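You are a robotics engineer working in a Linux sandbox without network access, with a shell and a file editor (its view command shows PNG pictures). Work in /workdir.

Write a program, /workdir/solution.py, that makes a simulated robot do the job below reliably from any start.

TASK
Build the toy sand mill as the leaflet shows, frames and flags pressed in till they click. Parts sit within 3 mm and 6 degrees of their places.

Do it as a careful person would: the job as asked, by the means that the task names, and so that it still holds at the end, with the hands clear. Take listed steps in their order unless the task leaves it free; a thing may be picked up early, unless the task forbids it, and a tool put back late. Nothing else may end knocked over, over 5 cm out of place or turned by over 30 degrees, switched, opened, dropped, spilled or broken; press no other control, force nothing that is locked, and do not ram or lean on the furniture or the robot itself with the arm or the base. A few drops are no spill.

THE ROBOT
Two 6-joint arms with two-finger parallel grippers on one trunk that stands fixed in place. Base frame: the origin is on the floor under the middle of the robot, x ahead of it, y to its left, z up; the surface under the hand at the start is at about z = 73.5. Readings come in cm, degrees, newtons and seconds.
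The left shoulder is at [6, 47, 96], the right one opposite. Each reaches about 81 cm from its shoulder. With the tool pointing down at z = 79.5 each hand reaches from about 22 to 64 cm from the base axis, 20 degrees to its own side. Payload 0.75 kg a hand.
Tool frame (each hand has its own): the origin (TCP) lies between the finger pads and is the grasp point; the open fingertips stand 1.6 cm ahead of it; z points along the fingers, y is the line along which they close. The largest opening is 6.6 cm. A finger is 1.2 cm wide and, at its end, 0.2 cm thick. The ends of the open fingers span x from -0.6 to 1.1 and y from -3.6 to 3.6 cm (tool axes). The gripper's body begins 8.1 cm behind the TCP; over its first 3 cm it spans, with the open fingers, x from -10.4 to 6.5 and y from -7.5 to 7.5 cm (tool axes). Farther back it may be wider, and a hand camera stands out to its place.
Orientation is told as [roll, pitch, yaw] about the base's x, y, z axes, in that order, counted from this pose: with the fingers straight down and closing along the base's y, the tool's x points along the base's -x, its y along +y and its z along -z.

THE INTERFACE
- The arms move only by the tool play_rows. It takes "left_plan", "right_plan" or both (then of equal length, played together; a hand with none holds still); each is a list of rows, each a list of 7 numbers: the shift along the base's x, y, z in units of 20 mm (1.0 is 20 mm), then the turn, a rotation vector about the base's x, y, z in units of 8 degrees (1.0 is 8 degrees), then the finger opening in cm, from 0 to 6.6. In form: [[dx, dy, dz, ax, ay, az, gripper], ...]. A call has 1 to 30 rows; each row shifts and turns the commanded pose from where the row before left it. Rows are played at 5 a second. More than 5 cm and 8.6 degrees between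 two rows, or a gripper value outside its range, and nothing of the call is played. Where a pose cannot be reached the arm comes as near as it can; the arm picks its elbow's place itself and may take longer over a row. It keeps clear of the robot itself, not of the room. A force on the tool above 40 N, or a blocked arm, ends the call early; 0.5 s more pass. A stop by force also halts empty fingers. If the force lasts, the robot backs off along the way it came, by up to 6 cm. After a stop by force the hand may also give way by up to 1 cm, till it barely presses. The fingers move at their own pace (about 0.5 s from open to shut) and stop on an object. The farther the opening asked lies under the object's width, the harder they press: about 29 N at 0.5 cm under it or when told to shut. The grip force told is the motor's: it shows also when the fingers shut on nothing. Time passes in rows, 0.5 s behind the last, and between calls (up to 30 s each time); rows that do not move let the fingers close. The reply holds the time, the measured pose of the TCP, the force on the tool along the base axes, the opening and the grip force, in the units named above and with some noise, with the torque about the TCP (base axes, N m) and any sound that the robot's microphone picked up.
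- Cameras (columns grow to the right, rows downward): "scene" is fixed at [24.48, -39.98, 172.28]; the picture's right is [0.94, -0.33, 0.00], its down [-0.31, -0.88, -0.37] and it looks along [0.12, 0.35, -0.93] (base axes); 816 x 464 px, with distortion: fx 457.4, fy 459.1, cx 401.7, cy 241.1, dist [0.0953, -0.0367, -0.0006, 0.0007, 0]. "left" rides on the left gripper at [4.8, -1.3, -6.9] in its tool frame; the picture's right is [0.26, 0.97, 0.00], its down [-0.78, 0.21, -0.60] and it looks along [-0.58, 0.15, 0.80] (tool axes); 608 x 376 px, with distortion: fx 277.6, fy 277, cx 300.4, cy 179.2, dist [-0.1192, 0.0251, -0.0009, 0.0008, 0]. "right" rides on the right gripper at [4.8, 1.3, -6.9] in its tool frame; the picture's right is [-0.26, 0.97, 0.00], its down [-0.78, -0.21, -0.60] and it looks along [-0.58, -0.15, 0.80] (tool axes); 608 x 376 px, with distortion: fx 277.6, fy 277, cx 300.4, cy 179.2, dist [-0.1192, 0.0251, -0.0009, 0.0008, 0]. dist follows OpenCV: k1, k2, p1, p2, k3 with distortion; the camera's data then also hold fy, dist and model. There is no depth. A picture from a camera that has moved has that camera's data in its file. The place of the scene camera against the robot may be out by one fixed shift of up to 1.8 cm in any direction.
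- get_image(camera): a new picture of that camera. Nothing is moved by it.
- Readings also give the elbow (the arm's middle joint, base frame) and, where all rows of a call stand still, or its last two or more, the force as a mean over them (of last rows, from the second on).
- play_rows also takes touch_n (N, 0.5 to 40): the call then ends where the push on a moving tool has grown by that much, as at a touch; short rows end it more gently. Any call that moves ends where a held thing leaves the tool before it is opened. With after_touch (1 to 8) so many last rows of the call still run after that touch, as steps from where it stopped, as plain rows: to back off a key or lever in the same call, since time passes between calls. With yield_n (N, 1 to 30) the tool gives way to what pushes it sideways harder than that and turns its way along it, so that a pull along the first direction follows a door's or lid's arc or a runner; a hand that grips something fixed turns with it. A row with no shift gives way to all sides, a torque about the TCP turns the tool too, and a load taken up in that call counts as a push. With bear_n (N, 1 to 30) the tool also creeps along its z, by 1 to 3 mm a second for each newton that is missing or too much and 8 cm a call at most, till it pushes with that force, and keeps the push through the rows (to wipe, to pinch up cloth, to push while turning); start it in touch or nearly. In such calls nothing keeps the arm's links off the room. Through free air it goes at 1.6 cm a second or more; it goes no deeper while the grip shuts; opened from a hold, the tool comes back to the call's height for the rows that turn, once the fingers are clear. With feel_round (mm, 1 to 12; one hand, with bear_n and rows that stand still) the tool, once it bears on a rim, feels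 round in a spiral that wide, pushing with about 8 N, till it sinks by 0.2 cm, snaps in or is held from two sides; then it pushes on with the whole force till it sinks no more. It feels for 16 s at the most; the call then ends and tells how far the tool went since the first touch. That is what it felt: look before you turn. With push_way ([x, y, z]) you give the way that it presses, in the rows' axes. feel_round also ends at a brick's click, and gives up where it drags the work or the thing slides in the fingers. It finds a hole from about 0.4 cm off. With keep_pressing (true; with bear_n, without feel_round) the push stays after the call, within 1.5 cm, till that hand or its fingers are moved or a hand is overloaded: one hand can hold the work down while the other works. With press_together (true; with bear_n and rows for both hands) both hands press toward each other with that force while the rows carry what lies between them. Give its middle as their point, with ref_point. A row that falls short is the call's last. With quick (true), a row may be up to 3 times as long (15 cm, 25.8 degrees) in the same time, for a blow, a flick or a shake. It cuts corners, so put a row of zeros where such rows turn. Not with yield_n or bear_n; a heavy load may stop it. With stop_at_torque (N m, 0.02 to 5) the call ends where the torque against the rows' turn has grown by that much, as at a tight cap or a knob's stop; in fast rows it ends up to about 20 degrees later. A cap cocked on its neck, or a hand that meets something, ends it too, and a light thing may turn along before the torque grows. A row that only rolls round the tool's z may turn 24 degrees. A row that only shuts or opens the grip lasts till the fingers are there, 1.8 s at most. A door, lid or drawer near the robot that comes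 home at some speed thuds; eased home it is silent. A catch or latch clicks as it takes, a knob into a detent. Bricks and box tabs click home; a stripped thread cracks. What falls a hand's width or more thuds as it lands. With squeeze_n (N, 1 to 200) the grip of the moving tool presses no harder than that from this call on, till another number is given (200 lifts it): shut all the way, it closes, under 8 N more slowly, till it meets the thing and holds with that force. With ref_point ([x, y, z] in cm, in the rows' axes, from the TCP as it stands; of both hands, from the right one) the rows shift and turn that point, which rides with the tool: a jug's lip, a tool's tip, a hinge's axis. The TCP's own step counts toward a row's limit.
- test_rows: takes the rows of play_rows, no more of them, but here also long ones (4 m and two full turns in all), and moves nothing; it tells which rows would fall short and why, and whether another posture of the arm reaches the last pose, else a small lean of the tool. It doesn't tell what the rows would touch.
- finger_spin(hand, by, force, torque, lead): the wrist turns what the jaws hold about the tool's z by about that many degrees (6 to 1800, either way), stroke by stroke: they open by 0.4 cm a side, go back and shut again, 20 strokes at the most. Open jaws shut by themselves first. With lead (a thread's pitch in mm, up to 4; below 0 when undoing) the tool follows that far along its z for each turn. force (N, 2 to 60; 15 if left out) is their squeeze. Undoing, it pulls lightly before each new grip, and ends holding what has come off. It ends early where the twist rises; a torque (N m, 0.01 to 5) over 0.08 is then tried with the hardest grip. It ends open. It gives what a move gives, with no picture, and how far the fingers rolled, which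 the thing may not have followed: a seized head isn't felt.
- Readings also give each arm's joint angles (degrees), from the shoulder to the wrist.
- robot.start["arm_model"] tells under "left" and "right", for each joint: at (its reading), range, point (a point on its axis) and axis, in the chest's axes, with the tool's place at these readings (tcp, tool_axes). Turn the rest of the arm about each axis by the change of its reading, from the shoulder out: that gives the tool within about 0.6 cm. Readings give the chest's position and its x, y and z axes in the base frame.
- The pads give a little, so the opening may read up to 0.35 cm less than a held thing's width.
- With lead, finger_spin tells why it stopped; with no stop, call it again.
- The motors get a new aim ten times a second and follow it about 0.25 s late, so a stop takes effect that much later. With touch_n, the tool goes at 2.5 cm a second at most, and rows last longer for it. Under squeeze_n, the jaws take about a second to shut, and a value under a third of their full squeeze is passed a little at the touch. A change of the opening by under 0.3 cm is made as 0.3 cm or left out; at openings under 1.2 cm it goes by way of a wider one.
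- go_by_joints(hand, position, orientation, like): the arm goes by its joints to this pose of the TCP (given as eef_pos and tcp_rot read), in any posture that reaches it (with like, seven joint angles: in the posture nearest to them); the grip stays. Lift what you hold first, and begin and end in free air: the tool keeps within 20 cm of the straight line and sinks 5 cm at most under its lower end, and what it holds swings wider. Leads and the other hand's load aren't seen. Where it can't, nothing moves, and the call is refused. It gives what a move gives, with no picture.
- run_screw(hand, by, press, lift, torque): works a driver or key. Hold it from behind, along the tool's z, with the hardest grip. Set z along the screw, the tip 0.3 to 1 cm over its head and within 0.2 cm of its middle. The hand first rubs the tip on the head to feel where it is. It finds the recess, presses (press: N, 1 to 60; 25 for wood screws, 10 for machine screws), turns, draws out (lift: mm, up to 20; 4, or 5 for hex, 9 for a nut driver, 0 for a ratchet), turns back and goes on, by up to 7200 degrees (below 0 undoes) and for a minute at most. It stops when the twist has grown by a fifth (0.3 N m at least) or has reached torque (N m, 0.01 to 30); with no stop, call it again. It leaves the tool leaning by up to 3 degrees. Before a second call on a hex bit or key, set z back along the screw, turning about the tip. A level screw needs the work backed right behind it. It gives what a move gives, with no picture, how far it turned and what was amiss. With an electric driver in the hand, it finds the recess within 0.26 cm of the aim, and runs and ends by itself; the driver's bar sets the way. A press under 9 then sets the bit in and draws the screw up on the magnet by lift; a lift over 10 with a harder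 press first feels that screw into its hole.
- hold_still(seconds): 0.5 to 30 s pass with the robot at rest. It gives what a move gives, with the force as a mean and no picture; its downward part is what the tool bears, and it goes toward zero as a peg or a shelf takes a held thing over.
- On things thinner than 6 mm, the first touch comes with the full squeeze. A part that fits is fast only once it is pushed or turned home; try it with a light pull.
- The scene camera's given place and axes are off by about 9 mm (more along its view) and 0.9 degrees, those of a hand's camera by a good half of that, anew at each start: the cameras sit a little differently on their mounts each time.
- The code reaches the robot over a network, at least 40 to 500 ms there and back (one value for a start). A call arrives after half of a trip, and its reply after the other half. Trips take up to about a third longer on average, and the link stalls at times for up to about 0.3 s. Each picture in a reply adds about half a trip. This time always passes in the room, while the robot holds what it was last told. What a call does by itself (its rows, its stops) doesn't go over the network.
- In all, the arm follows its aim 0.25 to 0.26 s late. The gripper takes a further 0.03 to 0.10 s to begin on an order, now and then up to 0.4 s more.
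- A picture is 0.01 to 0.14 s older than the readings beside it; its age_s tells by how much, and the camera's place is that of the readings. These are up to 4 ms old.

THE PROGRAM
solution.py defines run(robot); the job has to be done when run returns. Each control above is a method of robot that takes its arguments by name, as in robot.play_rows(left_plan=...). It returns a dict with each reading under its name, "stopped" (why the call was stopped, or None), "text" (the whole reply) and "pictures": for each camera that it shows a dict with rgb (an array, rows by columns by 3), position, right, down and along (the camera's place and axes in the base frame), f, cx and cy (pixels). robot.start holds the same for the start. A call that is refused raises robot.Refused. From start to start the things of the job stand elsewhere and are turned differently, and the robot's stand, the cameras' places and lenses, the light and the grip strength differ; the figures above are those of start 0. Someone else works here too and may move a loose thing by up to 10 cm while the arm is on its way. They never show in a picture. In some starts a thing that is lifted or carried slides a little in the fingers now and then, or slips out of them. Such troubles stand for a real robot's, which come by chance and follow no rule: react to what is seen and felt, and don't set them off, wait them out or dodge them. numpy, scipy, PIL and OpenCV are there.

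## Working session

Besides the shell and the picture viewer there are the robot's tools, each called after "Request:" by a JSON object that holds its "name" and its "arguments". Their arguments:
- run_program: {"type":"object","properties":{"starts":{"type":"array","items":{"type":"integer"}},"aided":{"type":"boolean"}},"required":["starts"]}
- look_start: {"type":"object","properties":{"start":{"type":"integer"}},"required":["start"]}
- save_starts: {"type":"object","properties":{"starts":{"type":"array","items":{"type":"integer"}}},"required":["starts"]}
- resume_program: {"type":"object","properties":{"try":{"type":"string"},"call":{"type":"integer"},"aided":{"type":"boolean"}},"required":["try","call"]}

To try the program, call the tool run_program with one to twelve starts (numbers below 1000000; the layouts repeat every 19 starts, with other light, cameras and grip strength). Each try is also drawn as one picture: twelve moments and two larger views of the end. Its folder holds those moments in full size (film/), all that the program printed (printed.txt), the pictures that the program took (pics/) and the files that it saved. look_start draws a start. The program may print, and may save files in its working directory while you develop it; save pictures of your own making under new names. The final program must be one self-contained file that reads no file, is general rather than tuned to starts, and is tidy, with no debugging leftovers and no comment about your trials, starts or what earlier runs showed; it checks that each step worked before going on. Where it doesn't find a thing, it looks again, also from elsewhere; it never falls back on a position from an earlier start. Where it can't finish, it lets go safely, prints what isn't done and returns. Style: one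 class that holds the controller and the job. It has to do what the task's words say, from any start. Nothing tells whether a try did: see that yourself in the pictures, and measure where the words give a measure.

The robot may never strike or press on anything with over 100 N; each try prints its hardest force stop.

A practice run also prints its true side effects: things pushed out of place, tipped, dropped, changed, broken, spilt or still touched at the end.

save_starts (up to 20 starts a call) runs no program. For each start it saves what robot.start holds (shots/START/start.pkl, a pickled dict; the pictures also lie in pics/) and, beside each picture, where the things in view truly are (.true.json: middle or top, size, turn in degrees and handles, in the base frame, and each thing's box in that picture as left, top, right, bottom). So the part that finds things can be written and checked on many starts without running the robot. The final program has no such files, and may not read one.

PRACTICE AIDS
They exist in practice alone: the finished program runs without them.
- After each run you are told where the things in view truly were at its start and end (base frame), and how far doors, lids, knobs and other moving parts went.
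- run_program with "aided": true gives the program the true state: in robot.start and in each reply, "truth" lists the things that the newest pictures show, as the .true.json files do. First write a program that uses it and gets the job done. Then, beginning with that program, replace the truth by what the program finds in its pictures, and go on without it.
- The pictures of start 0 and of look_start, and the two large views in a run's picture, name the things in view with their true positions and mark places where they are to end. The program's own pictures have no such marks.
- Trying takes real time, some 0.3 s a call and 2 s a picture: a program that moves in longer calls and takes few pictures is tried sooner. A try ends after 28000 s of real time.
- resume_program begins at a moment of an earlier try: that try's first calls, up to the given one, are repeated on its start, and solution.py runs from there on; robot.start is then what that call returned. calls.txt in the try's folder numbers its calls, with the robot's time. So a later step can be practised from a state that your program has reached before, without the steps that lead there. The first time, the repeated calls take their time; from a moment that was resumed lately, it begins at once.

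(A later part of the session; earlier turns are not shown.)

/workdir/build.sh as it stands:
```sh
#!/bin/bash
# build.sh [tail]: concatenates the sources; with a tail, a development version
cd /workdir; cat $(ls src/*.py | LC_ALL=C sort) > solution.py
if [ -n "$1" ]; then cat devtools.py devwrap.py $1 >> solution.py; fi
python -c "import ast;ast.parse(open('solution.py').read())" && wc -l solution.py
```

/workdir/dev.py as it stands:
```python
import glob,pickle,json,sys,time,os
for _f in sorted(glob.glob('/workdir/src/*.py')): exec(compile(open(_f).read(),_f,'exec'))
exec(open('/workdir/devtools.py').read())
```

```bash
cd /workdir && cat src/a_geom.py src/b_kin.py src/cc_hand.py src/d_parts.py
```

```text
"""Builds the toy sand mill with two arms, guided by the hand cameras.

Every part has a small mesh.  The meshes are fitted to the edges in the pictures, which tells
where a part lies against the fingers and where a held part hangs against the mill.
Lengths are in cm, angles in degrees, poses are 4 x 4 matrices.
"""
from contextlib import suppress
from copy import copy
from functools import lru_cache
from itertools import product
from types import SimpleNamespace

import cv2
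import numpy as np
from scipy.optimize import least_squares, lsq_linear
from scipy.spatial import cKDTree
from scipy.spatial.distance import cdist
from scipy.spatial.transform import Rotation

# ------------------------------------------------------------------------------------- poses

X, Y, Z = np.eye(3)
norm = np.linalg.norm


def unit(v):
    return v / np.maximum(norm(v, axis=-1, keepdims=True), 1e-12)


def turn(vector):
    """Rotation matrix of a rotation vector."""
    return cv2.Rodrigues(np.radians(np.asarray(vector, float)))[0]


def turn_of(matrix):
    """Rotation vector of a rotation matrix or of a pose."""
    return Rotation.from_matrix(matrix[:3, :3]).as_rotvec(degrees=True)


def pose(position=(0, 0, 0), rotation=np.eye(3)):
    result = np.eye(4)
    result[:3, :3], result[:3, 3] = rotation, position
    return result


def inv(p):
    return pose(-p[:3, :3].T @ p[:3, 3], p[:3, :3].T)


def apply(p, points):
    return np.asarray(points, float) @ p[:3, :3].T + p[:3, 3]


def moved(p, shift=(0, 0, 0), vector=(0, 0, 0)):
    """The pose shifted, and turned about its own origin, both in the outer axes."""
    return pose(p[:3, 3] + shift, turn(vector) @ p[:3, :3])


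def offset(start, end):
    """Shift and rotation vector that `moved` needs to take one pose to another."""
    return np.r_[end[:3, 3] - start[:3, 3], turn_of(end[:3, :3] @ start[:3, :3].T)]


def angle(a, b):
    return np.degrees(np.arccos(np.clip(unit(a) @ unit(b), -1, 1)))


def swing(a, b):
    """Rotation vector of the least turn that takes direction a to direction b."""
    return unit(np.cross(a, b)) * angle(a, b)


def heading(v):
    return np.degrees(np.arctan2(v[1], v[0]))


def wrap(degrees):
    return (degrees + 180) % 360 - 180


# -------------------------------------------------------------------------------------- arms

SIDE = {"left": -1, "right": 1}
OTHER = {"left": "right", "right": "left"}
SHOULDER = {hand: np.array([6.0, -47.0 * side, 96.0]) for hand, side in SIDE.items()}
UPPER_ARM, FOREARM, HAND = np.array([5.955, 0.0, 30.0]), 30.0, 19.975
# The joint angles that are planned with, and those that may be asked for at all.
JOINT_LOW, JOINT_HIGH = np.array([[-168.0, -55, 24, -168, 9, -168], [168, 68, 165, 168, 121, 168]])
JOINT_RANGE = np.array([[-174.0, -100, 17, -174, -100, -174], [174, 69.6, 175, 174, 125, 174]])
DOWN = np.diag([-1.0, 1.0, -1.0])
BULK = (0, 0, -HAND), (0, -6.3, -9.3), (0, 6.3, -9.3), (5.4, 0, -7.7), (-9.2, 0, -11.8)     # A hand's outmost points.


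def chain(hand, q):
    """Tool pose at these joint angles, with a point on each joint's axis and the axes."""
    point, rotation = SHOULDER[hand], np.eye(3)
    points, axes = [], []
    roll = SIDE[hand] * Z
    links = (0 * Z, UPPER_ARM, FOREARM * Z, 0 * Z, 0 * Z, HAND * Z)
    for value, axis, link in zip(q, (roll, Y, Y, roll, Y, roll), links):
        points.append(point)
        axes.append(rotation @ axis)
        rotation = rotation @ turn(axis * value)
        point = point + rotation @ link
    return pose(point, rotation), np.array(points), np.array(axes)


def forward(hand, q):
    return chain(hand, q)[0]


def jacobian(hand, q, point):
    """Shift of a point that rides with the tool, and the tool's turn, per degree of each joint."""
    _, points, axes = chain(hand, q)
    return np.vstack([np.radians(np.cross(axes, point - points)).T, axes.T])


def inverse(hand, tool):
    """Joint angles for a tool pose, elbow up and wrist bent down.  If it is too far off, the arm points at it."""
    wrist = tool[:3, 3] - HAND * tool[:3, 2] - SHOULDER[hand]
    upper, crank = norm(UPPER_ARM), angle(UPPER_ARM, Z)
    span = min(max(norm(wrist), 5), upper + FOREARM - 1e-6)
    lift = np.degrees(np.arccos((upper ** 2 + span ** 2 - FOREARM ** 2) / (2 * upper * span)))
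    bend = np.degrees(np.arccos((span ** 2 - upper ** 2 - FOREARM ** 2) / (2 * upper * FOREARM)))
    waist, shoulder, elbow = heading(wrist), angle(wrist, Z) - lift - crank, bend + crank
    rest = (turn(Z * waist) @ turn(Y * (shoulder + elbow))).T @ tool[:3, :3]
    side = SIDE[hand]
    return np.array([side * waist, shoulder, elbow, side * heading(rest[:, 2]), angle(rest[:, 2], Z),
                     side * heading([-rest[2, 0], rest[2, 1]])])


def overstretched(q):
    return q[2] < JOINT_RANGE[0, 2]


def attitude(yaw, tilt=0.0):
    """The tool pointing down, then leaning so that its fingers point to the heading `yaw`."""
    return turn(Z * yaw) @ turn(-Y * tilt) @ DOWN


def off_the_body(tool):
    """How much farther from the robot's own body a hand is than it has to be."""
    x, y, _ = apply(tool, BULK).T
    return min(np.hypot(x, y).min() - 20, x.min() - 14.5)


def posture(hand, tool):
    """Joint angles for a tool pose if the arm can take it with some room to spare, else None."""
    q = inverse(hand, tool)
    return q if (JOINT_LOW < q).all() and (q < JOINT_HIGH).all() and off_the_body(tool) > 0 else None


def strain(q):
    """How awkward a posture is: a stretched elbow, a straight wrist, much roll, a joint near its end."""
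    if q is None:
        return np.inf
    near_the_end = max(5 - min((q - JOINT_LOW).min(), (JOINT_HIGH - q).min()), 0)
    return ((max(50 - q[2], 0) / 15) ** 2 + (max(35 - q[4], 0) / 14) ** 2
            + (q[3] / 110) ** 2 + (q[5] / 140) ** 4 + 0.6 * near_the_end)


def raised(hand, tool, height):
    """The tool pose swung up about the shoulder by about that height, which keeps it in reach."""
    wrist = tool[:3, 3] - HAND * tool[:3, 2] - SHOULDER[hand]
    return moved(tool, turn(unit(np.cross(wrist, Z)) * np.degrees(height / norm(wrist))) @ wrist - wrist)


def lag(q, way):
    """How far the soft joints stay from their command, by weight and by friction, after a move of this way."""
    upper, lower, roll, bend = np.sin(np.radians([q[1] + angle(UPPER_ARM, Z), q[1] + q[2], q[3], q[4]]))
    sag = np.array([0, 0.85 * upper + 0.67 * lower, 0.62 * lower, -0.34 * lower * roll * bend, 0, 0])
    friction = np.array([0.13, 0.14 + 0.46 * (upper + lower), 0.4, 0.17, 0.15, 0.12])
    return sag - friction * np.tanh(way / 0.1)


def joint_path(hand, stops, step):
    """Joint angles through these stops, so close that the tool goes about `step` from one to the next."""
    path = []
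    for a, b in zip(stops, stops[1:]):
        poses = [forward(hand, q) for q in np.linspace(a, b, 5)]
        shift, rotation = sum(norm(offset(*pair).reshape(2, 3), axis=1) for pair in zip(poses, poses[1:]))
        path += list(np.linspace(a, b, int(max(shift / step, rotation / 7.5)) + 2)[1:])
    return path


# ------------------------------------------------------------------------------------- hands

FINGERTIP, WIDEST = 1.6, 6.6


def finger_ring(back, side, width):
    """Cross-section of a finger, this far back from its tip."""
    low, high = max(-0.17 - 0.353 * back, -2.1), min(0.83 + 0.196 * back, 2.0)
    inner, thickness = width / 2 + min(0.095 * back, 0.5), min(0.15 + 0.35 * back, 2.8)
    return rectangle((high - low) / 2, thickness / 2, FINGERTIP - back, (low + high) / 2, side * (inner + thickness / 2))


@lru_cache(maxsize=None)
def fingertips(width):
    return np.vstack([finger_ring(0, side, width) for side in (-1, 1)])


@lru_cache(maxsize=None)
def finger_mesh(width, backs):
    return mesh([face for side in (-1, 1) for face in loft([finger_ring(back, side, width) for back in backs])])


@lru_cache(maxsize=None)
def hand_balls(hand, width):
    """Balls that fill the hand, in the tool's axes: rows of x, y, z, radius and the room it needs."""
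    balls = [(5.4, 1.45 * SIDE[hand], -7.7, 1.5), (-4, 0, -13, 1.6), (0, 0, -13, 3.3), (0, 0, -17, 3.3)]
    balls += [(x, y, -9.3, 1.3) for x in (-1.8, 0, 1.8) for y in np.linspace(-6.3, 6.3, 7)]
    balls += [(x, y, z, 1.6) for x, z in ((-9.2, -11.8), (-7, -13)) for y in (-1, 1)]
    for side in (-1, 1):
        for back in (0.08, 0.35, 0.7, 1.1, 1.6, 2.2, 2.9, 3.7, 4.7, 5.9, 7.2, 8.5):
            ring = finger_ring(back, side, width)
            low, high, middle = ring.min(0), ring.max(0), ring.mean(0)
            radius = (high[1] - low[1]) / 2
            balls += [(x, *middle[1:], radius) for x in np.linspace(low[0] + radius, high[0] - radius, 3)]
    balls = np.array(balls)
    return np.c_[balls, 0.2 + 0.05 * (FINGERTIP - balls[:, 2])]


def arm_balls(hand, q, width, load=None):
    """The same in the base frame, with the forearm and with points of a held part."""
    tool, joints, _ = chain(hand, q)
    balls = hand_balls(hand, round(width, 1))
    if load is not None:
        balls = np.vstack([balls, np.c_[load, np.full((len(load), 2), 0.2)]])
    forearm = np.c_[np.linspace(joints[3], joints[2], 6), np.full(6, 3.5), np.full(6, 1.2)]
    return np.vstack([np.c_[apply(tool, balls[:, :3]), balls[:, 3:]], forearm])


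def gap_between(a, b):
    return (cdist(a[:, :3], b[:, :3]) - a[:, 3:4] - b[:, 3]).min()


# ------------------------------------------------------------------------------------- parts

Z_TO_X = np.array([[0.0, 0, 1], [1, 0, 0], [0, 1, 0]])
SPAN = 4.2      # Distance of the frames and of the flags from the middle of the mill.
PEG = 1.76      # Distance of a frame's pegs from its middle.
PENNANT = 0.2   # Thickness of a pennant.
TABLE = 73.5
BOARD, BOARD_HALF = 0.9, (14, 11.5)     # The two boards on which the parts are laid out.
# Holes on the boards in which parts can stand.
FRAME_STANDS = [(9, y, 2.1) for y in (-8.7, -2.9, 2.9, 8.7)]
FLAG_STANDS = (10, -SPAN, 2.1), (10, SPAN, 2.1)
FUNNEL_STAND = -8.5, -7, 2.3


def off_the_clutter(points):
    """How far points, counted from the middle of the boards, are from the tubs, the leaflet and the side walls."""
    x, y, z = points[:, 0], np.abs(points[:, 1]), points[:, 2]
    tubs, leaflet = (11 - x, 42.5 - y, z - 11), (23 + 0.4 * z - x, y - 22, z - 28)
    return np.min([np.max(tubs, 0), np.max(leaflet, 0), 61.5 - y], 0)


def box(half_x, half_y, low, high, x=0.0, y=0.0, holes=()):
    return block(rectangle(half_x, half_y, low, x, y), rectangle(half_x, half_y, high, x, y), blind=holes)


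def slot_hole(half_x, half_y, top, bottom, x=0.0, y=0.0):
    return [rectangle(half_x, half_y, z, x, y) for z in (top, bottom)]


def round_hole(radius, top, bottom, x=0.0, y=0.0, count=14):
    return [circle(radius, z, x, count) + y * Y for z in (top, bottom)]


def basin_faces():
    profile = (0.5, 0), (0.1, 0.25), (0, 1.3), (0.22, 1.3), (0.42, 0.65), (0.57, 0.46), (0.82, 0.4)
    faces = loft([rounded(8.5 - inset, 6 - inset, 2 - inset, z) for inset, z in profile])
    for x in (-SPAN, SPAN):
        faces += box(1.1, 2.59, 0.4, 1.6, x, holes=[slot_hole(0.53, 1.04, 1.6, 0.55, x)])
    return faces + lathe([(2.19, 0.4), (2.19, 0.9), (2.1, 0.9), (2.1, 0.401)])


def frame_faces(height, slot):
    half = [(2.2, 0), (2.2, height), (0.78, height), (0.38, height - 0.6), (0.38, slot)]
    faces = placed(plate(np.array(half + [(-y, z) for y, z in half[::-1]]), 0.395), Z_TO_X)
    for y in (-PEG, PEG):
        faces += loft([rectangle(size, size, height + z, 0, y) for size, z in ((0.35, 0), (0.35, 0.7), (0.22, 0.9))])
    return faces + loft([rectangle(size, size + 0.5, z) for size, z in ((0.26, -0.9), (0.39, -0.73), (0.39, 0))])


def deck_faces(sockets):
    holes = [slot_hole(0.53, 0.53, 1.2, 0, x, y) for x in (-SPAN, SPAN) for y in (-PEG, PEG)]
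    return block(rectangle(5.6, 2.6, 0), rectangle(5.6, 2.6, 1.2), holes + [round_hole(1.05, 1.2, 0, count=20)], sockets)


def wheel_faces(radius):
    faces = lathe([(0.3, -4.9), (0.3, -3.6), (0.65, -3.6), (0.65, 3.6), (0.3, 3.6), (0.3, 4.9)], 14)
    for z in (-1.3, 1.15):
        faces += lathe([(radius, z), (radius, z + 0.15)])
    return placed(faces, Z_TO_X)


def funnel_faces():
    return lathe([(0.76, -1.1), (0.85, -0.9), (0.85, 0), (1.4, 0), (1.4, 0.4), (0.87, 0.4), (2.9, 2.7), (2.9, 4.0),
                  (2.65, 4.0), (2.65, 2.8), (0.62, 0.5)])


def sieve_faces():
    faces = lathe([(2.37, -0.8), (2.5, 0), (2.9, 0), (2.9, 0.3), (2.18, 0.3), (2.15, -0.7)])
    return faces + lathe([(0.6, -0.7), (0.6, 1.82), (0.52, 1.9)], 16)


def flag_faces():
    faces = lathe([(0.22, -0.9), (0.29, -0.75), (0.29, 0), (0.63, 0), (0.63, 0.3), (0.29, 0.3), (0.29, 7.53)], 14)
    return faces + placed(plate(np.array([(0.29, 5.46), (2.54, 6.44), (0.29, 7.35)]), PENNANT / 2), turn(90 * X))


def frame_board_faces():
    faces = box(*BOARD_HALF, 0, BOARD)
    for x, y, z in FRAME_STANDS:
        faces += box(2.5, 1.2, BOARD, z, x, y, [slot_hole(1.04, 0.53, z, 1.05, x, y)])
    return faces


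def wheel_board_faces():
    x, y, z = FUNNEL_STAND
    faces = box(*BOARD_HALF, 0, BOARD) + box(2, 2, BOARD, z, x, y, [round_hole(1.05, z, 1, x, y)])
    faces += box(1.2, 6.5, BOARD, 2.1, 10, 0, [round_hole(0.44, z, 1, x, y) for x, y, z in FLAG_STANDS])
    for x, top in ((-9.5, 5.1), (0, 4.4)):
        for y in (4.8 - SPAN, 4.8 + SPAN):
            faces += box(1.2, 0.4, BOARD, top, x, y)
    return faces


def grip(point, yaw, tilt, depth, width, cost=0.0):
    """A way to hold a part: the pads close on `point`, which lies `depth` behind the fingertips.

    With no yaw they close along the part's y, and a tilt lowers the hand's camera.
    """
    tool = pose(point, attitude(yaw, tilt)) @ pose((-0.3, 0, depth - FINGERTIP))
    return SimpleNamespace(tool=tool, width=width, cost=cost + min((tilt / 35) ** 2, 3))


def kind(name, colour, faces, grips=(), entry=0.9, foot=-0.9, axis=None, flips=True, rests=(), core=None, clicks=False):
    """What there is to know of one kind of part.

    entry: how far it sinks into its place.  foot: height of what enters first.
    axis: about which it is round.  flips: whether half a turn about its z leaves it the same.
    rests: rotation vectors of the ways it can lie other than upright.  core: a mesh that hides.
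    """
    spins = [np.eye(3)] if axis is None else [turn(axis * spin) for spin in range(0, 360, 15)]
    twins = spins + [spin @ turn(180 * Z) for spin in spins if flips and axis is not Z]
    return SimpleNamespace(
        name=name, colour=colour, mesh=mesh(faces), cloud=cloud_of(faces), core=core and mesh(core), grips=grips,
        entry=entry, foot=foot * Z, axis=axis, flips=flips, twins=[pose(rotation=twin) for twin in twins],
        rests=[0 * Z, *rests], clicks=clicks)


def frame_kind(colour, height, slot):
    grips = [grip((height - 1.3) * Z, 0, tilt, 1.0, 4.4) for tilt in range(-45, 46, 5)]
    grips += [grip((height - 2.0) * Z, 0, tilt, 0.1, 4.4) for tilt in (-60, -50, 50, 60)]
    return kind(colour + " frame", colour, frame_faces(height, slot), grips, rests=[90 * Y, 90 * X], clicks=True)


def deck_kind(colour, sockets):
    grips = [grip((x, 0, 0.75), 0, tilt, 0.45, 5.2, abs(x)) for tilt in range(-40, 41, 5) for x in (0, -1.5, 1.5)]
    return kind(colour + " deck", colour, deck_faces(sockets), grips, foot=0, rests=[180 * X, 90 * X])


def wheel_kind(colour, radius, entry):
    grips = [grip((radius / 2 + 0.5) * Z, 90, 0, radius / 2 - 0.55, 2.6)]
    core = placed(lathe([(radius - 0.1, -1.15), (radius - 0.1, 1.15)]), Z_TO_X)
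    return kind(colour + " wheel", colour, wheel_faces(radius), grips, entry, 0, X, rests=[12 * radius * Y], core=core)


def flag_grips():
    """Grips on the pole, to stand a flag up, and grips on the pennant, whose flat sides fix how it is turned."""
    across = [side + roll for side in (90, 270) for roll in range(-30, 31, 15)]
    on_pole = [grip(height * Z, yaw, sign * tilt, 0.25, 0.6, height / 3 + 3 * (sign < 0 and tilt < 70))
               for height, yaw, tilt, sign in product((1.6, 4.2), across, range(45, 121, 15), (-1, 1))]
    return on_pole + [grip((1.3, 0, 6.4), yaw, tilt, 0.4, PENNANT, cost) for yaw, tilt, cost in (
        (180, 0, 3), (180, 10, 1), (180, 20, 0), (180, 30, 0), (0, 0, 3), (0, -10, 3))]


TILTS = range(-40, 41, 10)
KINDS = {each.name: each for each in (
    kind("frame board", "wood", frame_board_faces(), flips=False),
    kind("wheel board", "wood", wheel_board_faces(), flips=False),
    kind("basin", "blue", basin_faces(), entry=1.0, foot=0, grips=[
        grip((x, 0, 1.2), yaw, tilt, 0.45, width, width / 10) for x in (-SPAN, SPAN)
        for yaw, width in ((0, 5.2), (180, 5.2), (90, 2.2), (-90, 2.2)) for tilt in TILTS]),
    kind("cup", "pink", lathe([(1.78, 0), (2.1, 1.8), (1.86, 1.8), (1.62, 0.32)]), entry=0.5, foot=0, axis=Z,
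         rests=[180 * X, 80 * X], grips=[grip(1.6 * Z, 0, tilt, 0.7, 4.2) for tilt in TILTS]),
    frame_kind("red", 8.0, 3.9),
    frame_kind("orange", 5.8, 2.6),
    deck_kind("green", [slot_hole(0.53, 1.04, 1.2, 0.2, x) for x in (-SPAN, SPAN)]),
    deck_kind("white", [round_hole(0.44, 1.2, 0.2, x) for x in (-SPAN, SPAN)]),
    wheel_kind("yellow", 3.0, 5.0),
    wheel_kind("purple", 2.3, 4.2),
    kind("funnel", "red", funnel_faces(), entry=1.1, foot=-1.1, axis=Z, rests=[60 * X, 90 * X, 180 * X],
         grips=[grip(3.35 * Z, 0, tilt, 0.7, 5.8) for tilt in range(-100, 101, 10)]),
    kind("sieve", "yellow", sieve_faces(), entry=0.8, foot=-0.8, axis=Z, rests=[145 * X],
         grips=[grip(1.3 * Z, 0, tilt, 0.6, 1.2) for tilt in TILTS]),
    kind("flag", "green", flag_faces(), flag_grips(), flips=False, rests=[92 * X, -92 * X], clicks=True),
)}

# The leaflet's steps: each part, its height over the basin's bottom, and what it sits on.
# The basin's label is at its -y, and the pennants point to its +x.
LEAFLET = (("cup", 0.4, "basin"), ("red frame", 1.6, "basin"), ("yellow wheel", 5.8, "red frame"),
           ("green deck", 9.6, "red frame"), ("orange frame", 10.8, "green deck"), ("purple wheel", 13.7, "orange frame"),
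           ("white deck", 16.6, "orange frame"), ("flag", 17.8, "white deck"), ("funnel", 17.8, "white deck"),
           ("sieve", 21.8, "funnel"))


def levelled(its_kind, place):
    """The pose of a round part, spun so that one of its cross axes is level."""
    if its_kind.axis is None:
        return place
    axis = place[:3, :3] @ its_kind.axis
    level = unit(np.cross(Z, axis) if abs(axis[2]) < 0.99 else np.cross(axis, X))
    columns = (np.cross(level, axis), level, axis) if its_kind.axis is Z else (axis, level, np.cross(axis, level))
    return pose(place[:3, 3], np.array(columns).T)


def squared(place, normal):
    """A flag's pose, spun so that its pennant lies flat on a surface with this normal."""
    return place @ pose(rotation=turn(wrap(2 * heading(normal @ place[:3, :3]) - 180) / 2 * Z))


def nearest_twin(its_kind, place, wanted):
    """Of the poses that look the same as this one, that which is turned most like the wanted one."""
    twin = max((place @ twin for twin in its_kind.twins), key=lambda each: np.trace(each[:3, :3].T @ wanted[:3, :3]))
    if its_kind.axis is None:
        return twin
    return pose(place[:3, 3], turn(swing(wanted[:3, :3] @ its_kind.axis, twin[:3, :3] @ its_kind.axis)) @ wanted[:3, :3])


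def misfit(its_kind, place, wanted):
    """How far, in cm and degrees, the middle of a part is from where it is wanted."""
    twin, middle = nearest_twin(its_kind, place, wanted), pose(its_kind.mesh.middle)
    return norm(offset(twin @ middle, wanted @ middle).reshape(2, 3), axis=1)


def thing(its_kind, its_pose, base=None):
    """A part or a board.  If it rides on a base, the basin or a hand, its pose is in the base's axes."""
    return SimpleNamespace(kind=its_kind, pose=its_pose, base=base, seat=None, lost=False, stiffness=None, hand=None)


def carrier_of(part, view=None):
    """Pose of what the part rides on, now or at the time of a view."""
    if part.base is None:
        return np.eye(4)
    return view.tools[part.base.hand] if view and part.base.hand else part.base.pose


def place_of(part, view=None):
    return carrier_of(part, view) @ part.pose


def middle_of(part):
    return apply(place_of(part), part.kind.mesh.middle)


def foot_of(part):
    return apply(part.pose, part.kind.foot)


def off_board(board, points):
    """How far each point lies outside a board's edge."""
    return (np.abs(apply(inv(board.pose), points)[:, :2]) - BOARD_HALF).max(1)


def attach(part, base):
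    place = place_of(part)
    part.base = base
    part.pose = inv(carrier_of(part)) @ place
```

```bash
cd /workdir && cat src/f_search.py && cat devwrap.py t_drop.py t_full.py mkres.sh tmp/vf.py
```

```text
# ------------------------------------------------------------------------------------ search
# Parts are looked for in a plan of the table: columns go along x, rows along y.

CELL, PLAN_LEVEL, PLAN_CORNER, PLAN_SIZE = 0.2, TABLE + 1.2, np.array([10.0, -70.0]), (360, 680)
TABLE_TOP = np.array([[18.0, -64.0], [69.0, 58.0]])     # Where a part can lie within the arms' reach.


def cells_of(view, points):
    """Where in the plan the camera sees these points."""
    rays = points - view.pose[:3, 3]
    flat = view.pose[:2, 3] + rays[:, :2] * (PLAN_LEVEL - view.pose[2, 3]) / np.minimum(rays[:, 2:], -1)
    return (flat - PLAN_CORNER) / CELL


def silhouette(view, shape, place, flatten, canvas):
    """Draws a mesh filled on the canvas; `flatten` takes its points there."""
    corners = np.round(16 * flatten(apply(place, shape.corners))).astype(np.int32)
    for face in np.flatnonzero(((apply(inv(place), view.pose[:3, 3]) - shape.anchors) * shape.normals).sum(1) > 0):
        cv2.fillPoly(canvas, [corners[shape.cuts[face]:shape.cuts[face + 1]]], 1, shift=4)
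    return canvas


def cover(view, parts):
    """The pixels that these parts take."""
    canvas = np.zeros_like(view.blocked)
    for part in parts:
        if apply(inv(view.pose), middle_of(part))[2] > 3:
            silhouette(view, part.kind.mesh, place_of(part, view), lambda points: pixels_of(view, points), canvas)
    return canvas


def evidence(view, colour, others, level, pure=False):
    """The pixels that show a colour to this level, and those in which nothing else is in the way."""
    in_the_way = [other for other in others if other.kind.colour not in ("wood", "blue")]
    hidden = np.maximum(view.blocked, cv2.dilate(cover(view, in_the_way), np.ones((5, 5))))
    if colour in ("wood", "blue"):
        hidden = np.max([hidden] + [colour_mask(view, plastic, True) for plastic in PLASTICS], 0)
    mask = soft(colour_mask(view, colour, pure) - level, 0.1)
    alike = cover(view, [other for other in others if other.kind.colour in ALIKE.get(colour, (colour,))])
    mask *= 1 - np.maximum(view.blocked, cv2.dilate(alike, np.ones((5, 5))))
    return mask, np.maximum(1 - hidden, mask)


def overlap(view, part, others):
    """How well a part's silhouette agrees with its colour in a view, and the share of it that is in sight."""
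    shape, level = cover(view, [part]), 0.5
    if part.kind.colour == "white" and shape.any():
        level = max(0.8 * float(np.percentile(colour_mask(view, "white")[shape > 0], 60)), level)
    mask, free = evidence(view, part.kind.colour, others, level)
    both, around = (shape * mask).sum(), (cv2.dilate(shape, np.ones((11, 11))) * mask).sum()
    inside = in_picture(view, pixels_of(view, apply(place_of(part, view), part.kind.cloud[::5])), 0).mean()
    return both / ((shape * free).sum() + around - both + 1), inside * (shape * free).sum() / (shape.sum() + 1)


def resting_poses(its_kind, step):
    """Ways in which a part may lie on the table at x = y = 0, each with the number of its rest."""
    for number, rest in enumerate(its_kind.rests):
        level = norm(rest) % 180 == 0
        yaws = range(0, 180 if level and its_kind.flips else 360, 360 if level and its_kind.axis is Z else step)
        for yaw in range(-24, 25, 6) if its_kind.colour == "wood" else yaws:
            rotation = turn(yaw * Z) @ turn(rest)
            yield number, pose((TABLE - (its_kind.mesh.corners @ rotation[2]).min()) * Z, rotation)


def patches(view, its_kind, others, region):
    """Patches of a kind's colour, each as the plan of the colour, the plan of what is in sight, and its cell.

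    White is common in the room, so it is tried at many levels, and only patches with a hole count.
    """
    grid = np.stack(np.meshgrid(*(np.arange(2, size, 5) for size in PLAN_SIZE)), -1) * CELL + PLAN_CORNER
    pixels = pixels_of(view, np.dstack([grid, np.full(grid.shape[:2], PLAN_LEVEL)]))
    pixels = cv2.resize(pixels.astype(np.float32), PLAN_SIZE)
    size = np.prod(np.sort(its_kind.mesh.high - its_kind.mesh.low)[1:]) / CELL ** 2
    white = its_kind.colour == "white"
    least, most = (0.4 * size, 1.8 * size) if white else (0.08 * size, 4 * size)
    for level in np.arange(0.6, 1.4, 0.13).tolist() if white else (0.5,):
        mask, free = (cv2.remap(image, pixels, None, cv2.INTER_LINEAR)
                      for image in evidence(view, its_kind.colour, others, level, True))
        _, labels, stats, middles = cv2.connectedComponentsWithStats((mask > 0.5).astype(np.uint8))
        areas = stats[:, cv2.CC_STAT_AREA]
        for label in np.flatnonzero((least < areas) & (areas < most)):
            spot = np.r_[middles[label] * CELL + PLAN_CORNER, PLAN_LEVEL]
            if (spot[:2] < region[0]).any() or (spot[:2] > region[1]).any() or angle(view.pose[:3, 3] - spot, Z) > 50:
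                continue
            if white:
                contours = cv2.findContours((labels == label).astype(np.uint8), cv2.RETR_LIST, cv2.CHAIN_APPROX_SIMPLE)[0]
                if not any(1 < cv2.contourArea(contour) * CELL ** 2 < 7 for contour in contours):
                    continue
            yield mask, free, middles[label].round()


def guesses(view, its_kind, others, region):
    """Poses at which a part of this kind would explain a patch of its colour."""
    shape, half = its_kind.mesh, 22
    cells = max(0.68 * norm(shape.high - shape.low) / CELL / half, 1)     # Of the plan, to one of the template.
    for mask, free, cell in patches(view, its_kind, others, region):
        spot = np.r_[cell * CELL + PLAN_CORNER, PLAN_LEVEL]
        window = np.c_[cells * np.eye(2), cell - 1.5 * half * cells]
        colour, sight = (cv2.warpAffine(image, window, (3 * half + 1,) * 2, flags=cv2.WARP_INVERSE_MAP | cv2.INTER_LINEAR)
                         for image in (mask, free))
        for rest, place in resting_poses(its_kind, 12):
            centre, ray = apply(place, shape.middle), view.pose[:3, 3] - spot
            place = moved(place, spot + ray * (centre[2] + 0.7 - spot[2]) / ray[2] - centre)
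            form = silhouette(view, shape, place, lambda points: 3 * ((cells_of(view, points) - cell) / cells + half) + 1,
                              np.zeros((6 * half + 3,) * 2, np.float32))
            form = cv2.resize(form, (2 * half + 1,) * 2, interpolation=cv2.INTER_AREA)
            both, seen, around = (cv2.matchTemplate(image, template, cv2.TM_CCORR) for image, template in (
                (colour, form), (sight, form), (colour, cv2.dilate(form, np.ones((7, 7))))))
            _, merit, _, where = cv2.minMaxLoc(both / (0.8 * seen + 0.2 * form.sum() + around - both))
            place = moved(place, np.r_[(np.array(where) - half / 2) * cells * CELL, 0])
            yield SimpleNamespace(merit=merit, pose=place, rest=rest, view=view)


def refine(part, views, others, reaches=(10, 6, 4, 3, 2)):
    """Fits a part that lies still to several views, as the last of them has it, and rates the fit."""
    views = [copy(view) for view in views]
    for view in views[:-1]:
        loosen(view, 0.12, 0.35)
    loosen(part, 1.0, 10)
    fit(views, [part], reaches, 2.5 if part.kind.grips else 5.0)
    agreement, in_sight = np.array([overlap(view, part, others) for view in views]).T
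    part.merit = part.score * (agreement @ in_sight) / max(in_sight.sum(), 0.8)
    part.last_score = views[-1].score
    if part.kind.name == "flag" and part.pose[2, 2] < 0.7:
        part.pose = squared(part.pose, Z)


def fit_held(part, view):
    """Finds how a part sits in the fingers.  It can slide, roll, and swing about the line along which they close."""
    pads, finds = pose(0.7 * FINGERTIP * Z), []
    for by in (0, -18, 18, -36, 36):
        find = thing(part.kind, pads @ pose(rotation=turn(by * Y)) @ inv(pads) @ part.pose, part.base)
        loosen(find, (0.4, 0.15, 0.4), 8)
        fit([view], [find], (24, 16, 10, 6, 4, 3, 2))
        find.merit = (0.3 + find.score) * overlap(view, find, [])[0] - abs(by) / 500
        finds.append(find)
        if find.score > 0.7 and find.merit > 0.6:
            break
    best = max(finds, key=lambda each: each.merit)
    part.pose, part.merit = best.pose, best.merit


def shift_to_fit(view, parts, point, reach):
    """The shift across a view, up to about `reach` cm at a point, that lays these parts best on their colours."""
    scale = apply(inv(view.pose), point)[2] / view.focal
    return view.pose[:3, :2] @ (scale * best_shift(view, visible_edges(view, parts), 2 * (reach / abs(scale[0]) // 2)))


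def fit_site(views, base, group, part):
    """Fits a base, its group and a part near it.  The last view is trusted; the pose of one before it is not."""
    point, free, finds = middle_of(part), (*views, *group, part), []
    for view in views[:-1]:
        view.pose = moved(view.pose, -shift_to_fit(view, group, point, 2.2))
    starts, shift = [each.pose for each in free], shift_to_fit(views[-1], group, point, 1.4)
    for by in (0 * Z, shift) if norm(shift) > 0.25 else (0 * Z,):
        for each, start in zip(free, starts):
            each.pose = moved(start, by * any(each is other for other in (*views[:-1], base)))
        for view in views[:-1]:
            loosen(view, 0.4, 0.7)
        for each in group:
            if each.seat is not None:
                loosen(each, (0.08, 0.08, 0.04), 0.7, nearest_twin(each.kind, each.seat, each.pose))
        loosen(base, (0.5, 0.5, 0.35), (0.6, 0.6, 4), pose((*base.pose[:2, 3], TABLE), turn(heading(base.pose[:, 0]) * Z)))
        loosen(part, 0.3, 5)
        fit(views, group + [part], (12, 7, 4, 3, 2, 1.5), 3.0)
        merit = sum(view.support * (1 + 0.7 * view.detail / max(view.score, 0.1)) for view in views)
        finds.append((merit, [(each.pose, each.score) for each in free]))
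    for each, result in zip(free, max(finds, key=lambda find: find[0])[1]):
        each.pose, each.score = result


def search(views, its_kind, others, region=TABLE_TOP):
    """The best find of a part of this kind in these views, or None."""
    tried, finds = [], []
    options = [guess for view in views for guess in guesses(view, its_kind, others, region)]
    options.sort(key=lambda guess: -guess.merit)
    for guess in options:
        if guess.merit < max(0.35, options[0].merit - 0.25):
            break
        rivals = [misfit(its_kind, guess.pose, other.pose) for other in tried if other.rest == guess.rest]
        if len(rivals) > 2 or any(shift < 1.5 and rotation < 20 for shift, rotation in rivals):
            continue
        tried.append(guess)
        part = thing(its_kind, guess.pose)
        refine(part, [guess.view], others, (24, 16) * (its_kind.colour in ("wood", "blue")) + (10, 6, 4, 3, 2))
        sights = sorted(((overlap(view, part, others)[1], k) for k, view in enumerate(views) if view is not guess.view))
        more = [views[k] for in_sight, k in sights[-3:] if in_sight > 0.5]
        if more:
            refine(part, more + [guess.view], others)
        finds.append((part, more + [guess.view]))
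    for view in views:
        view.masks.clear()
    return best_spin(*max(finds, key=lambda find: likelihood(find[0])), others) if finds else None


def best_spin(find, views, others):
    """A find or, of a flag, a better one that is turned about its pole."""
    spins = range(30, 360, 30) if find.kind.name == "flag" and find.merit < 0.7 else ()
    spun = [thing(find.kind, find.pose @ pose(rotation=turn(by * Z))) for by in spins]
    for each in spun:
        refine(each, views, others)
    return max([find] + [each for each in spun if each.merit > 1.1 * find.merit], key=lambda each: each.merit)


def likelihood(find):
    """For choosing between finds: inner edges count, and so do lying low and standing upright."""
    bottom = apply(find.pose, find.kind.mesh.corners)[:, 2].min() - TABLE
    afloat = np.clip(max(bottom - 2.0, -0.4 - bottom), 0, 1.5)
    return find.merit * (1 + 0.7 * find.detail / max(find.score, 0.3)) * (1 + 0.1 * (find.pose[2, 2] > 0.9) - 0.2 * afloat)


def convincing(find):
    return find is not None and find.merit > 0.33 and find.detail > 0



class Rec:
    "records every call; pictures stay in pics/"
    def __init__(s,robot):
        s.r=robot; s.start=robot.start; s.Refused=robot.Refused; s.n=0; s.pics=0; s.f=open('rec.pkl','wb'); s.truth={}
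        pickle.dump(('start',{},robot.start),s.f)
    def __getattr__(s,name):
        def call(**kw):
            o=getattr(s.r,name)(**kw); s.n+=1
            if name=='get_image': s.pics+=1; s.seen=o.get('truth',[])
            pickle.dump((name,kw,dict(o,pictures={c:{k:v for k,v in p.items() if k!='rgb'} for c,p in (o.get('pictures') or {}).items()})),s.f); s.f.flush()
            return o
        return call

import traceback,io
class KP(pickle.Pickler):
    def persistent_id(s,o):
        if isinstance(o,NS) and KINDS.get(getattr(o,'name',None)) is o: return o.name
class KU(pickle.Unpickler):
    def persistent_load(s,n): return KINDS[n]
LOG=None
def log(*a): print(*a,file=LOG or sys.stdout,flush=True)
def ps(p): return '%s %s'%(p[:3,3].round(2),turn_of(p).round(1))
def ts(t): return '%s yaw%.0f tilt%.0f roll%.0f'%(t[:3,3].round(1),wrap(heading(t[:,1])-90),np.degrees(np.arctan2(-t[2,0],-t[2,2])),np.degrees(np.arcsin(t[2,1])))
_fit=fit; DEV=NS(b=None,f=None,n=0,quiet=0)
def fit(views,parts,*a):
    b=DEV.b; keep=b and not DEV.quiet and all(hasattr(v,'pic') for v in views)
    if keep:
        lite=[NS(**{k:x for k,x in vars(v).items() if k not in('image','hsv','masks','blocked','unsure','screens')}) for v in views]
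        KP(DEV.f).dump((b.robot.n,lite,parts,a)); DEV.f.flush(); before=[x.pose for x in (parts[-1],parts[0],views[0])]
    _fit(views,parts,*a)
    if keep:
        p=parts[-1]; log('  fit#%d'%DEV.n,p.kind.name,'held' if p.base and p.base.hand else '','s%.2f n%d'%(p.score,p.support),offset(before[0],p.pose),*(('| base s%.2f'%parts[0].score,offset(before[1],parts[0].pose)) if len(parts)>1 else ()),'| views',np.array([v.score for v in views])); DEV.n+=1
_search=search
def search(*a):
    DEV.quiet+=1
    try: p=_search(*a)
    finally: DEV.quiet-=1
    if DEV.b and len(a[0])>1: log('  search',a[1].name,p and ('m%.2f d%.2f'%(p.merit,p.detail),middle_of(p),round(angle(p.pose[:3,2],Z))))
    return p
STD=('stops so far','time','left_','right_','chest','left joints','right joints')
class Dev(MillBuilder):
    def __init__(s,robot):
        global LOG
        LOG=open('log.txt','w'); super().__init__(Rec(robot)); DEV.b=s; DEV.f=open('fits.pkl','wb'); s.k=0; s.notes=[]
    def at(s): return '[%d t%.0f cpu%.0f]'%(s.robot.n,s.reply['time'],time.process_time())
    def look(s,arm,picture=None):
        v=super().look(arm,picture)
        if picture is None: v.pic=s.robot.pics-1; v.widths={h:a.width for h,a in s.arms.items()}; v.first=v.pose
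        return v
    def take_in(s,r):
        super().take_in(r); x=[l for l in r['text'].split('\n') if not l.startswith(STD)]
        if x and s.robot.n: log('  !!',s.at(),x)
    def save(s,tag):
        f=open('state_%s.pkl'%tag,'wb'); KP(f).dump({k:v for k,v in vars(s).items() if k!='robot'}); f.close()
    def plan(s,part,goal):
        s.save('plan%d'%s.robot.n); o=super().plan(part,goal)
        log(' plan',s.at(),part.kind.name,middle_of(part),o[0].hand,ts(o[2]),'w',o[1].width,'direct' if o[3] is goal else 'via '+ps(o[3].pose)); return o
    def play(s,arm,c):
        super().play(arm,c)
        if getattr(s,'trace',None): log('     at',apply(arm.pose,s.trace[1])-apply(*s.trace))
    def lower(s,arm,part,home):
        s.trace=(home,apply(part.pose,part.kind.foot))
        try: o=super().lower(arm,part,home)
        finally: s.trace=None
        log('  lower',s.at(),o,offset(arm.pose,home)[3:])
        if not o: s.notes.append('%d:miss'%s.k)
        return o
    def press(s,*a):
        o=super().press(*a)
        if not o: s.notes.append('%d:noclick'%s.k)
        return o
    def pick(s,part,goal):
        o=super().pick(part,goal); log(' picked',s.at(),'w',o[0].width,'m%.2f'%part.merit,offset(inv(o[0].hold.tool),nearest_twin(part.kind,part.pose,inv(o[0].hold.tool)))); return o
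    def sits(s,*a):
        o=super().sits(*a)
        if not o: s.report('redo')
        return o
    def report(s,x):
        log('MISHAP',s.at(),x); s.notes.append('%d:%s'%(s.k,x))
    def travel(s,arm,tool):
        super().travel(arm,tool); e=offset(arm.pose,tool); log('  travel',s.at(),arm.hand[0],ts(tool),'q',arm.q.round(),'err %.1f %.1f'%(norm(e[:3]),norm(e[3:])))
    def route(s,arm,tool):
        o=super().route(arm,tool)
        if not o[1]: log('   route not clear',arm.hand[0],ts(tool))
        return o
    def nudge(s,arm,*a):
        e=super().nudge(arm,*a); getattr(s,'trace',None) or log('    nudge',e); return e
    def push(s,arm,q,point,force,*a):
        super().push(arm,q,point,force,*a); log('   push',s.at(),force,apply(arm.pose@inv(forward(arm.hand,q)),point)-point,offset(forward(arm.hand,q),arm.pose),s.reply[arm.hand+'_wrist_force'],'w',arm.width)
    def place(s,arm,part,site):
        try: return super().place(arm,part,site)
        finally: log(' placed',s.at(),part.kind.name,misfit(part.kind,place_of(part),s.site_pose(site)),ps(part.pose),s.true(part.kind.name))
    def true(s,name):
        T=getattr(s.robot,'seen',[]); B=[t for t in T if 'basin' in t['name']]; P=[t for t in T if NAMES.get(t['name'])==name]
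        if not B: return 'ABS '+' '.join('%s y%.0f t%d'%(t['centre'],t['yaw'],t['tilt']) for t in P)
        b=pose(np.array(B[0]['centre'])-.8*Z,turn(Z*B[0]['yaw']))
        return 'TRUE '+' '.join('%s y%.0f t%d'%(apply(inv(b),t['centre']),wrap(t['yaw']-B[0]['yaw']),t['tilt']) for t in P)+' basin %s %s'%(B[0]['centre'],B[0]['yaw'])
    def do_step(s,*a):
        s.save('step%d'%s.k); log('STEP',s.k,a[0].name,s.at())
        try: super().do_step(*a)
        except RuntimeError as e:
            if a[0].name not in ('flag','cup','yellow wheel','purple wheel'): raise
            s.report('GIVEN UP'); s.free_hands()
            for t in [t for t in s.things if t.kind is a[0] and t.seat is None][:1]: s.things=[x for x in s.things if x is not t]
        s.k+=1
    def set_basin(s):
        s.save('basin'); log('BASIN',s.at(),[a.bias for a in s.arms.values()]); super().set_basin()

import os
class Drop(Dev):
    def __init__(s,robot):
        super().__init__(robot); n=int(os.getcwd().split('start')[-1]); s.rng=np.random.default_rng(n)
        s.drops=set(([0,3,5,9,11],[1,7,10,12],[2,3,8,11,12],[0,6,7,9,12])[n%4])
    def pick(s,part,goal):
        arm,site=super().pick(part,goal)
        if s.k in s.drops and site is goal and part is not s.basin:
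            s.drops.remove(s.k); h=s.rng.uniform(0.1,4); s.lift(arm,h*Z); s.set_fingers(arm,arm.width+1.2); s.lift(arm,3*Z); s.set_fingers(arm,0.0)
            raise RuntimeError('DROP%.0f'%h)
        return arm,site
    def report(s,x):
        super().report(x); s.notes[-1]=s.notes[-1].replace('the ','').replace('cannot be taken to its place from where it seems to lie','NOPLAN')[:40]
def run(robot):
    cv2.setNumThreads(1); b=Drop(robot)
    try: b.build()
    except Exception: log(traceback.format_exc()); print('FAILED at step',b.k,traceback.format_exc().split('\n')[-2])
    log('END',b.at()); print(b.at(),'; '.join(b.notes)[:700])

def run(robot):
    cv2.setNumThreads(1); b=Dev(robot)
    try: b.build()
    except Exception: log(traceback.format_exc()); print('FAILED at step',b.k,traceback.format_exc().split('\n')[-2])
    log('END',b.at()); print(b.at(),'; '.join(b.notes)[:600])
#!/bin/bash
# mkres.sh RUN STEP : development build that goes on from a saved step
cd /workdir; cat > tmp/t_res.py <<F

def run(robot):
    global LOG
    cv2.setNumThreads(1); b=Dev.__new__(Dev); LOG=open('log.txt','w')
    vars(b).update(KU(io.BytesIO(bytes.fromhex('$(python - <<G
import sys; sys.path.insert(0,'tmp')
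from vf import *
s=Run('$1').state('step$2'); d={k:v for k,v in vars(s).items() if k not in('mishaps','reply','trace')}
f=io.BytesIO(); KP(f).dump(d); print(f.getvalue().hex())
G
)'))).load())
    b.robot=Rec(robot); b.mishaps=(RuntimeError,robot.Refused); DEV.b=b; DEV.f=open('fits.pkl','wb'); b.notes=[]
    b.snaps=b.pops=0; b.snaps=b.missing_clicks(); b.take_in(robot.start)
    for t in b.things:
        if t.kind.name=='flag' and t.pose[2,2]<.7: t.pose=squared(t.pose,Z)
    try:
        for step in list(b.steps())[$2:${3:-99}]: b.do_step(*step)
    except Exception: log(traceback.format_exc()); print('FAILED at step',b.k,traceback.format_exc().split('\n')[-2])
    log('END',b.at()); print(b.at(),'; '.join(b.notes)[:600])
F
./build.sh tmp/t_res.py; grep "^STEP $2 " runs/$1/log.txt
import sys; sys.path.insert(0,'/workdir')
from dev import *
exec(open('/workdir/devwrap.py').read())
class Refused(Exception): pass
import __main__; __main__.Refused=Refused
class Run:
    def __init__(s,run):
        s.d=glob.glob(f'/workdir/runs/{run}')[0]; s.R=load(s.d); s.G=[r for r in s.R if r[0]=='get_image']; s.off=[]; s.f=open(s.d+'/fits.pkl','rb')
        try:
            while True: o=s.f.tell(); KU(s.f).load(); s.off.append(o)
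        except Exception: pass
    def view(s,l):
        v=make_view(pic(s.G[l.pic]),l.arm.white,l.first)
        add_hands(v,l.arm.hand,dict(l.tools,**{l.arm.hand:l.first@inv(l.arm.mount)}),l.widths)
        vars(v).update(vars(l)); return v
    def fit(s,k):
        s.f.seek(s.off[k]); n,L,parts,a=KU(s.f).load(); return [s.view(l) for l in L],parts,a
    def state(s,tag):
        b=MillBuilder.__new__(MillBuilder); vars(b).update(KU(open(f'{s.d}/state_{tag}.pkl','rb')).load()); return b
if __name__=='__main__':
    ims=[]; size=int(os.environ.get('S',400)); cols=int(os.environ.get('C',4))
    for a in sys.argv[1:]:
        if '_' in a: r=Run(a); continue
        V,P,A=r.fit(int(a.strip('br')))
        if 'b' not in a: fit(V,P,*A); print(a,P[-1].kind.name,'%.2f'%P[-1].score,ps(place_of(P[-1],V[-1])))
        for v in V: ims.append(draw(v,P,size,None if os.environ.get('ALL') else [P[-1]],a+v.arm.hand[0],int(os.environ.get('PAD',15)),raw='r' in a))
    sheet(ims,min(cols,len(ims)))
```

```bash
cd /workdir && ./build.sh && awk 'length>120' solution.py | wc -l; nproc; free -g
```

```text
1909 solution.py
22
2
               total        used        free      shared  buff/cache   available
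Mem:               3           0           3           0           0           3
Swap:              0           0           0
```

```bash
cd /workdir && cat tmp/off.py; python tmp/off.py $(cd runs; ls -d 023_* 024_* 025_*) 2>&1 | cut -c1-230; ls runs/025_start60 | head -30
```

```text
exec(open('dev.py').read())
import re
names=['cup','yellow wheel','red frame','green deck','orange frame','purple wheel','white deck','funnel','sieve']
T=[];P=[];N=[]
for d in sorted(sum((glob.glob('runs/%s*'%a) for a in sys.argv[1:]),[])):
    R=load(d[5:]); last={}
    for n,kw,o in R:
        if n=='get_image':
            tr=o.get('truth',[]); B=[t for t in tr if 'basin' in t['name']]
            if not B: continue
            b=pose(np.array(B[0]['centre'])-.8*Z,turn(Z*B[0]['yaw']))
            for k in names:
                p=[apply(inv(b),t['centre']) for t in tr if NAMES.get(t['name'])==k]
                if len(p)==1+('frame' in k): last.setdefault(k,[]).append((tuple(B[0]['centre']),np.mean(p,0)))
    if 'sieve' not in last or norm(last['sieve'][-1][1][:2])>1: continue
    row=[]
    for k in names:
        z=last[k][-1][1][2]; u={(a,tuple(p.round(2))) for a,p in last[k] if abs(p[2]-z)<.05 and norm(p[:2])<1}
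        row.append(np.mean([p[:2] for a,p in u],0))
    T.append(row)
    L=open(d+'/log.txt').read().split('\n'); row=[];row2=[]
    for k in names:
        i=[i for i,l in enumerate(L) if l.startswith(' placed') and k in l][-1]
        row.append([float(x) for x in re.findall(r'\[([^\]]*)\]',L[i])[2].split()][:2])
        j=max(j for j in range(i) if L[j].startswith('    nudge')); row2.append([float(x) for x in re.findall(r'\[([^\]]*)\]',L[j])[0].split()][:2])
    P.append(row); N.append(row2)
T=np.array(T);P=np.array(P);N=np.array(N)
print(len(T))
rms=lambda a:np.sqrt((a**2).mean(0))
par={3:2,4:3,5:4,6:4,7:6,8:7,1:2}
for i,k in enumerate(names):
    print('%-13s true mean'%k,T[:,i].mean(0),'rms',rms(T[:,i]),'max %.2f'%norm(T[:,i],axis=1).max(),'| to parent',rms(T[:,i]-T[:,par[i]]) if i in par else '',*(() if 'frame' in k else ('| seen',P[:,i].mean(0),rms(P[:,i]),'err',rms(P[:,i]-T[:,i]),'left',rms(N[:,i]))))
28
cup           true mean [ 0.02 -0.01] rms [0.07 0.05] max 0.19 | to parent  | seen [ 0.03 -0.01] [0.07 0.06] err [0.02 0.02] left [0.06 0.03]
yellow wheel  true mean [0.02 0.  ] rms [0.06 0.05] max 0.15 | to parent [0.06 0.05] | seen [ 0.08 -0.01] [0.11 0.04] err [0.08 0.03] left [0.08 0.13]
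red frame     true mean [-0. -0.] rms [0.02 0.02] max 0.05 | to parent 
green deck    true mean [ 0.01 -0.  ] rms [0.03 0.05] max 0.10 | to parent [0.03 0.04] | seen [-0.01 -0.05] [0.03 0.06] err [0.04 0.06] left [0.06 0.08]
orange frame  true mean [ 0.01 -0.  ] rms [0.04 0.05] max 0.13 | to parent [0.03 0.03]
purple wheel  true mean [-0.02 -0.  ] rms [0.08 0.09] max 0.21 | to parent [0.08 0.05] | seen [-0.  0.] [0.09 0.06] err [0.07 0.05] left [0.09 0.1 ]
white deck    true mean [ 0.01 -0.  ] rms [0.06 0.07] max 0.16 | to parent [0.04 0.04] | seen [ 0.01 -0.01] [0.04 0.05] err [0.06 0.06] left [0.04 0.05]
funnel        true mean [0.02 0.01] rms [0.1  0.12] max 0.24 | to parent [0.07 0.08] | seen [-0.01  0.02] [0.05 0.07] err [0.07 0.09] left [0.06 0.06]
sieve         true mean [ 0.01 -0.01] rms [0.13 0.13] max 0.32 | to parent [0.08 0.05] | seen [-0.01  0.  ] [0.08 0.05] err [0.08 0.1 ] left [0.04 0.04]
calls.txt
film
film.png
fits.pkl
log.txt
pics
printed.txt
rec.pkl
solution.py
state_basin.pkl
state_plan114.pkl
state_plan149.pkl
state_plan184.pkl
state_plan206.pkl
state_plan255.pkl
state_plan289.pkl
state_plan31.pkl
state_plan313.pkl
state_plan346.pkl
state_plan378.pkl
state_plan421.pkl
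state_plan457.pkl
state_plan485.pkl
state_plan52.pkl
state_plan522.pkl
state_plan544.pkl
state_plan582.pkl
state_plan623.pkl
state_plan649.pkl
state_plan685.pkl
```

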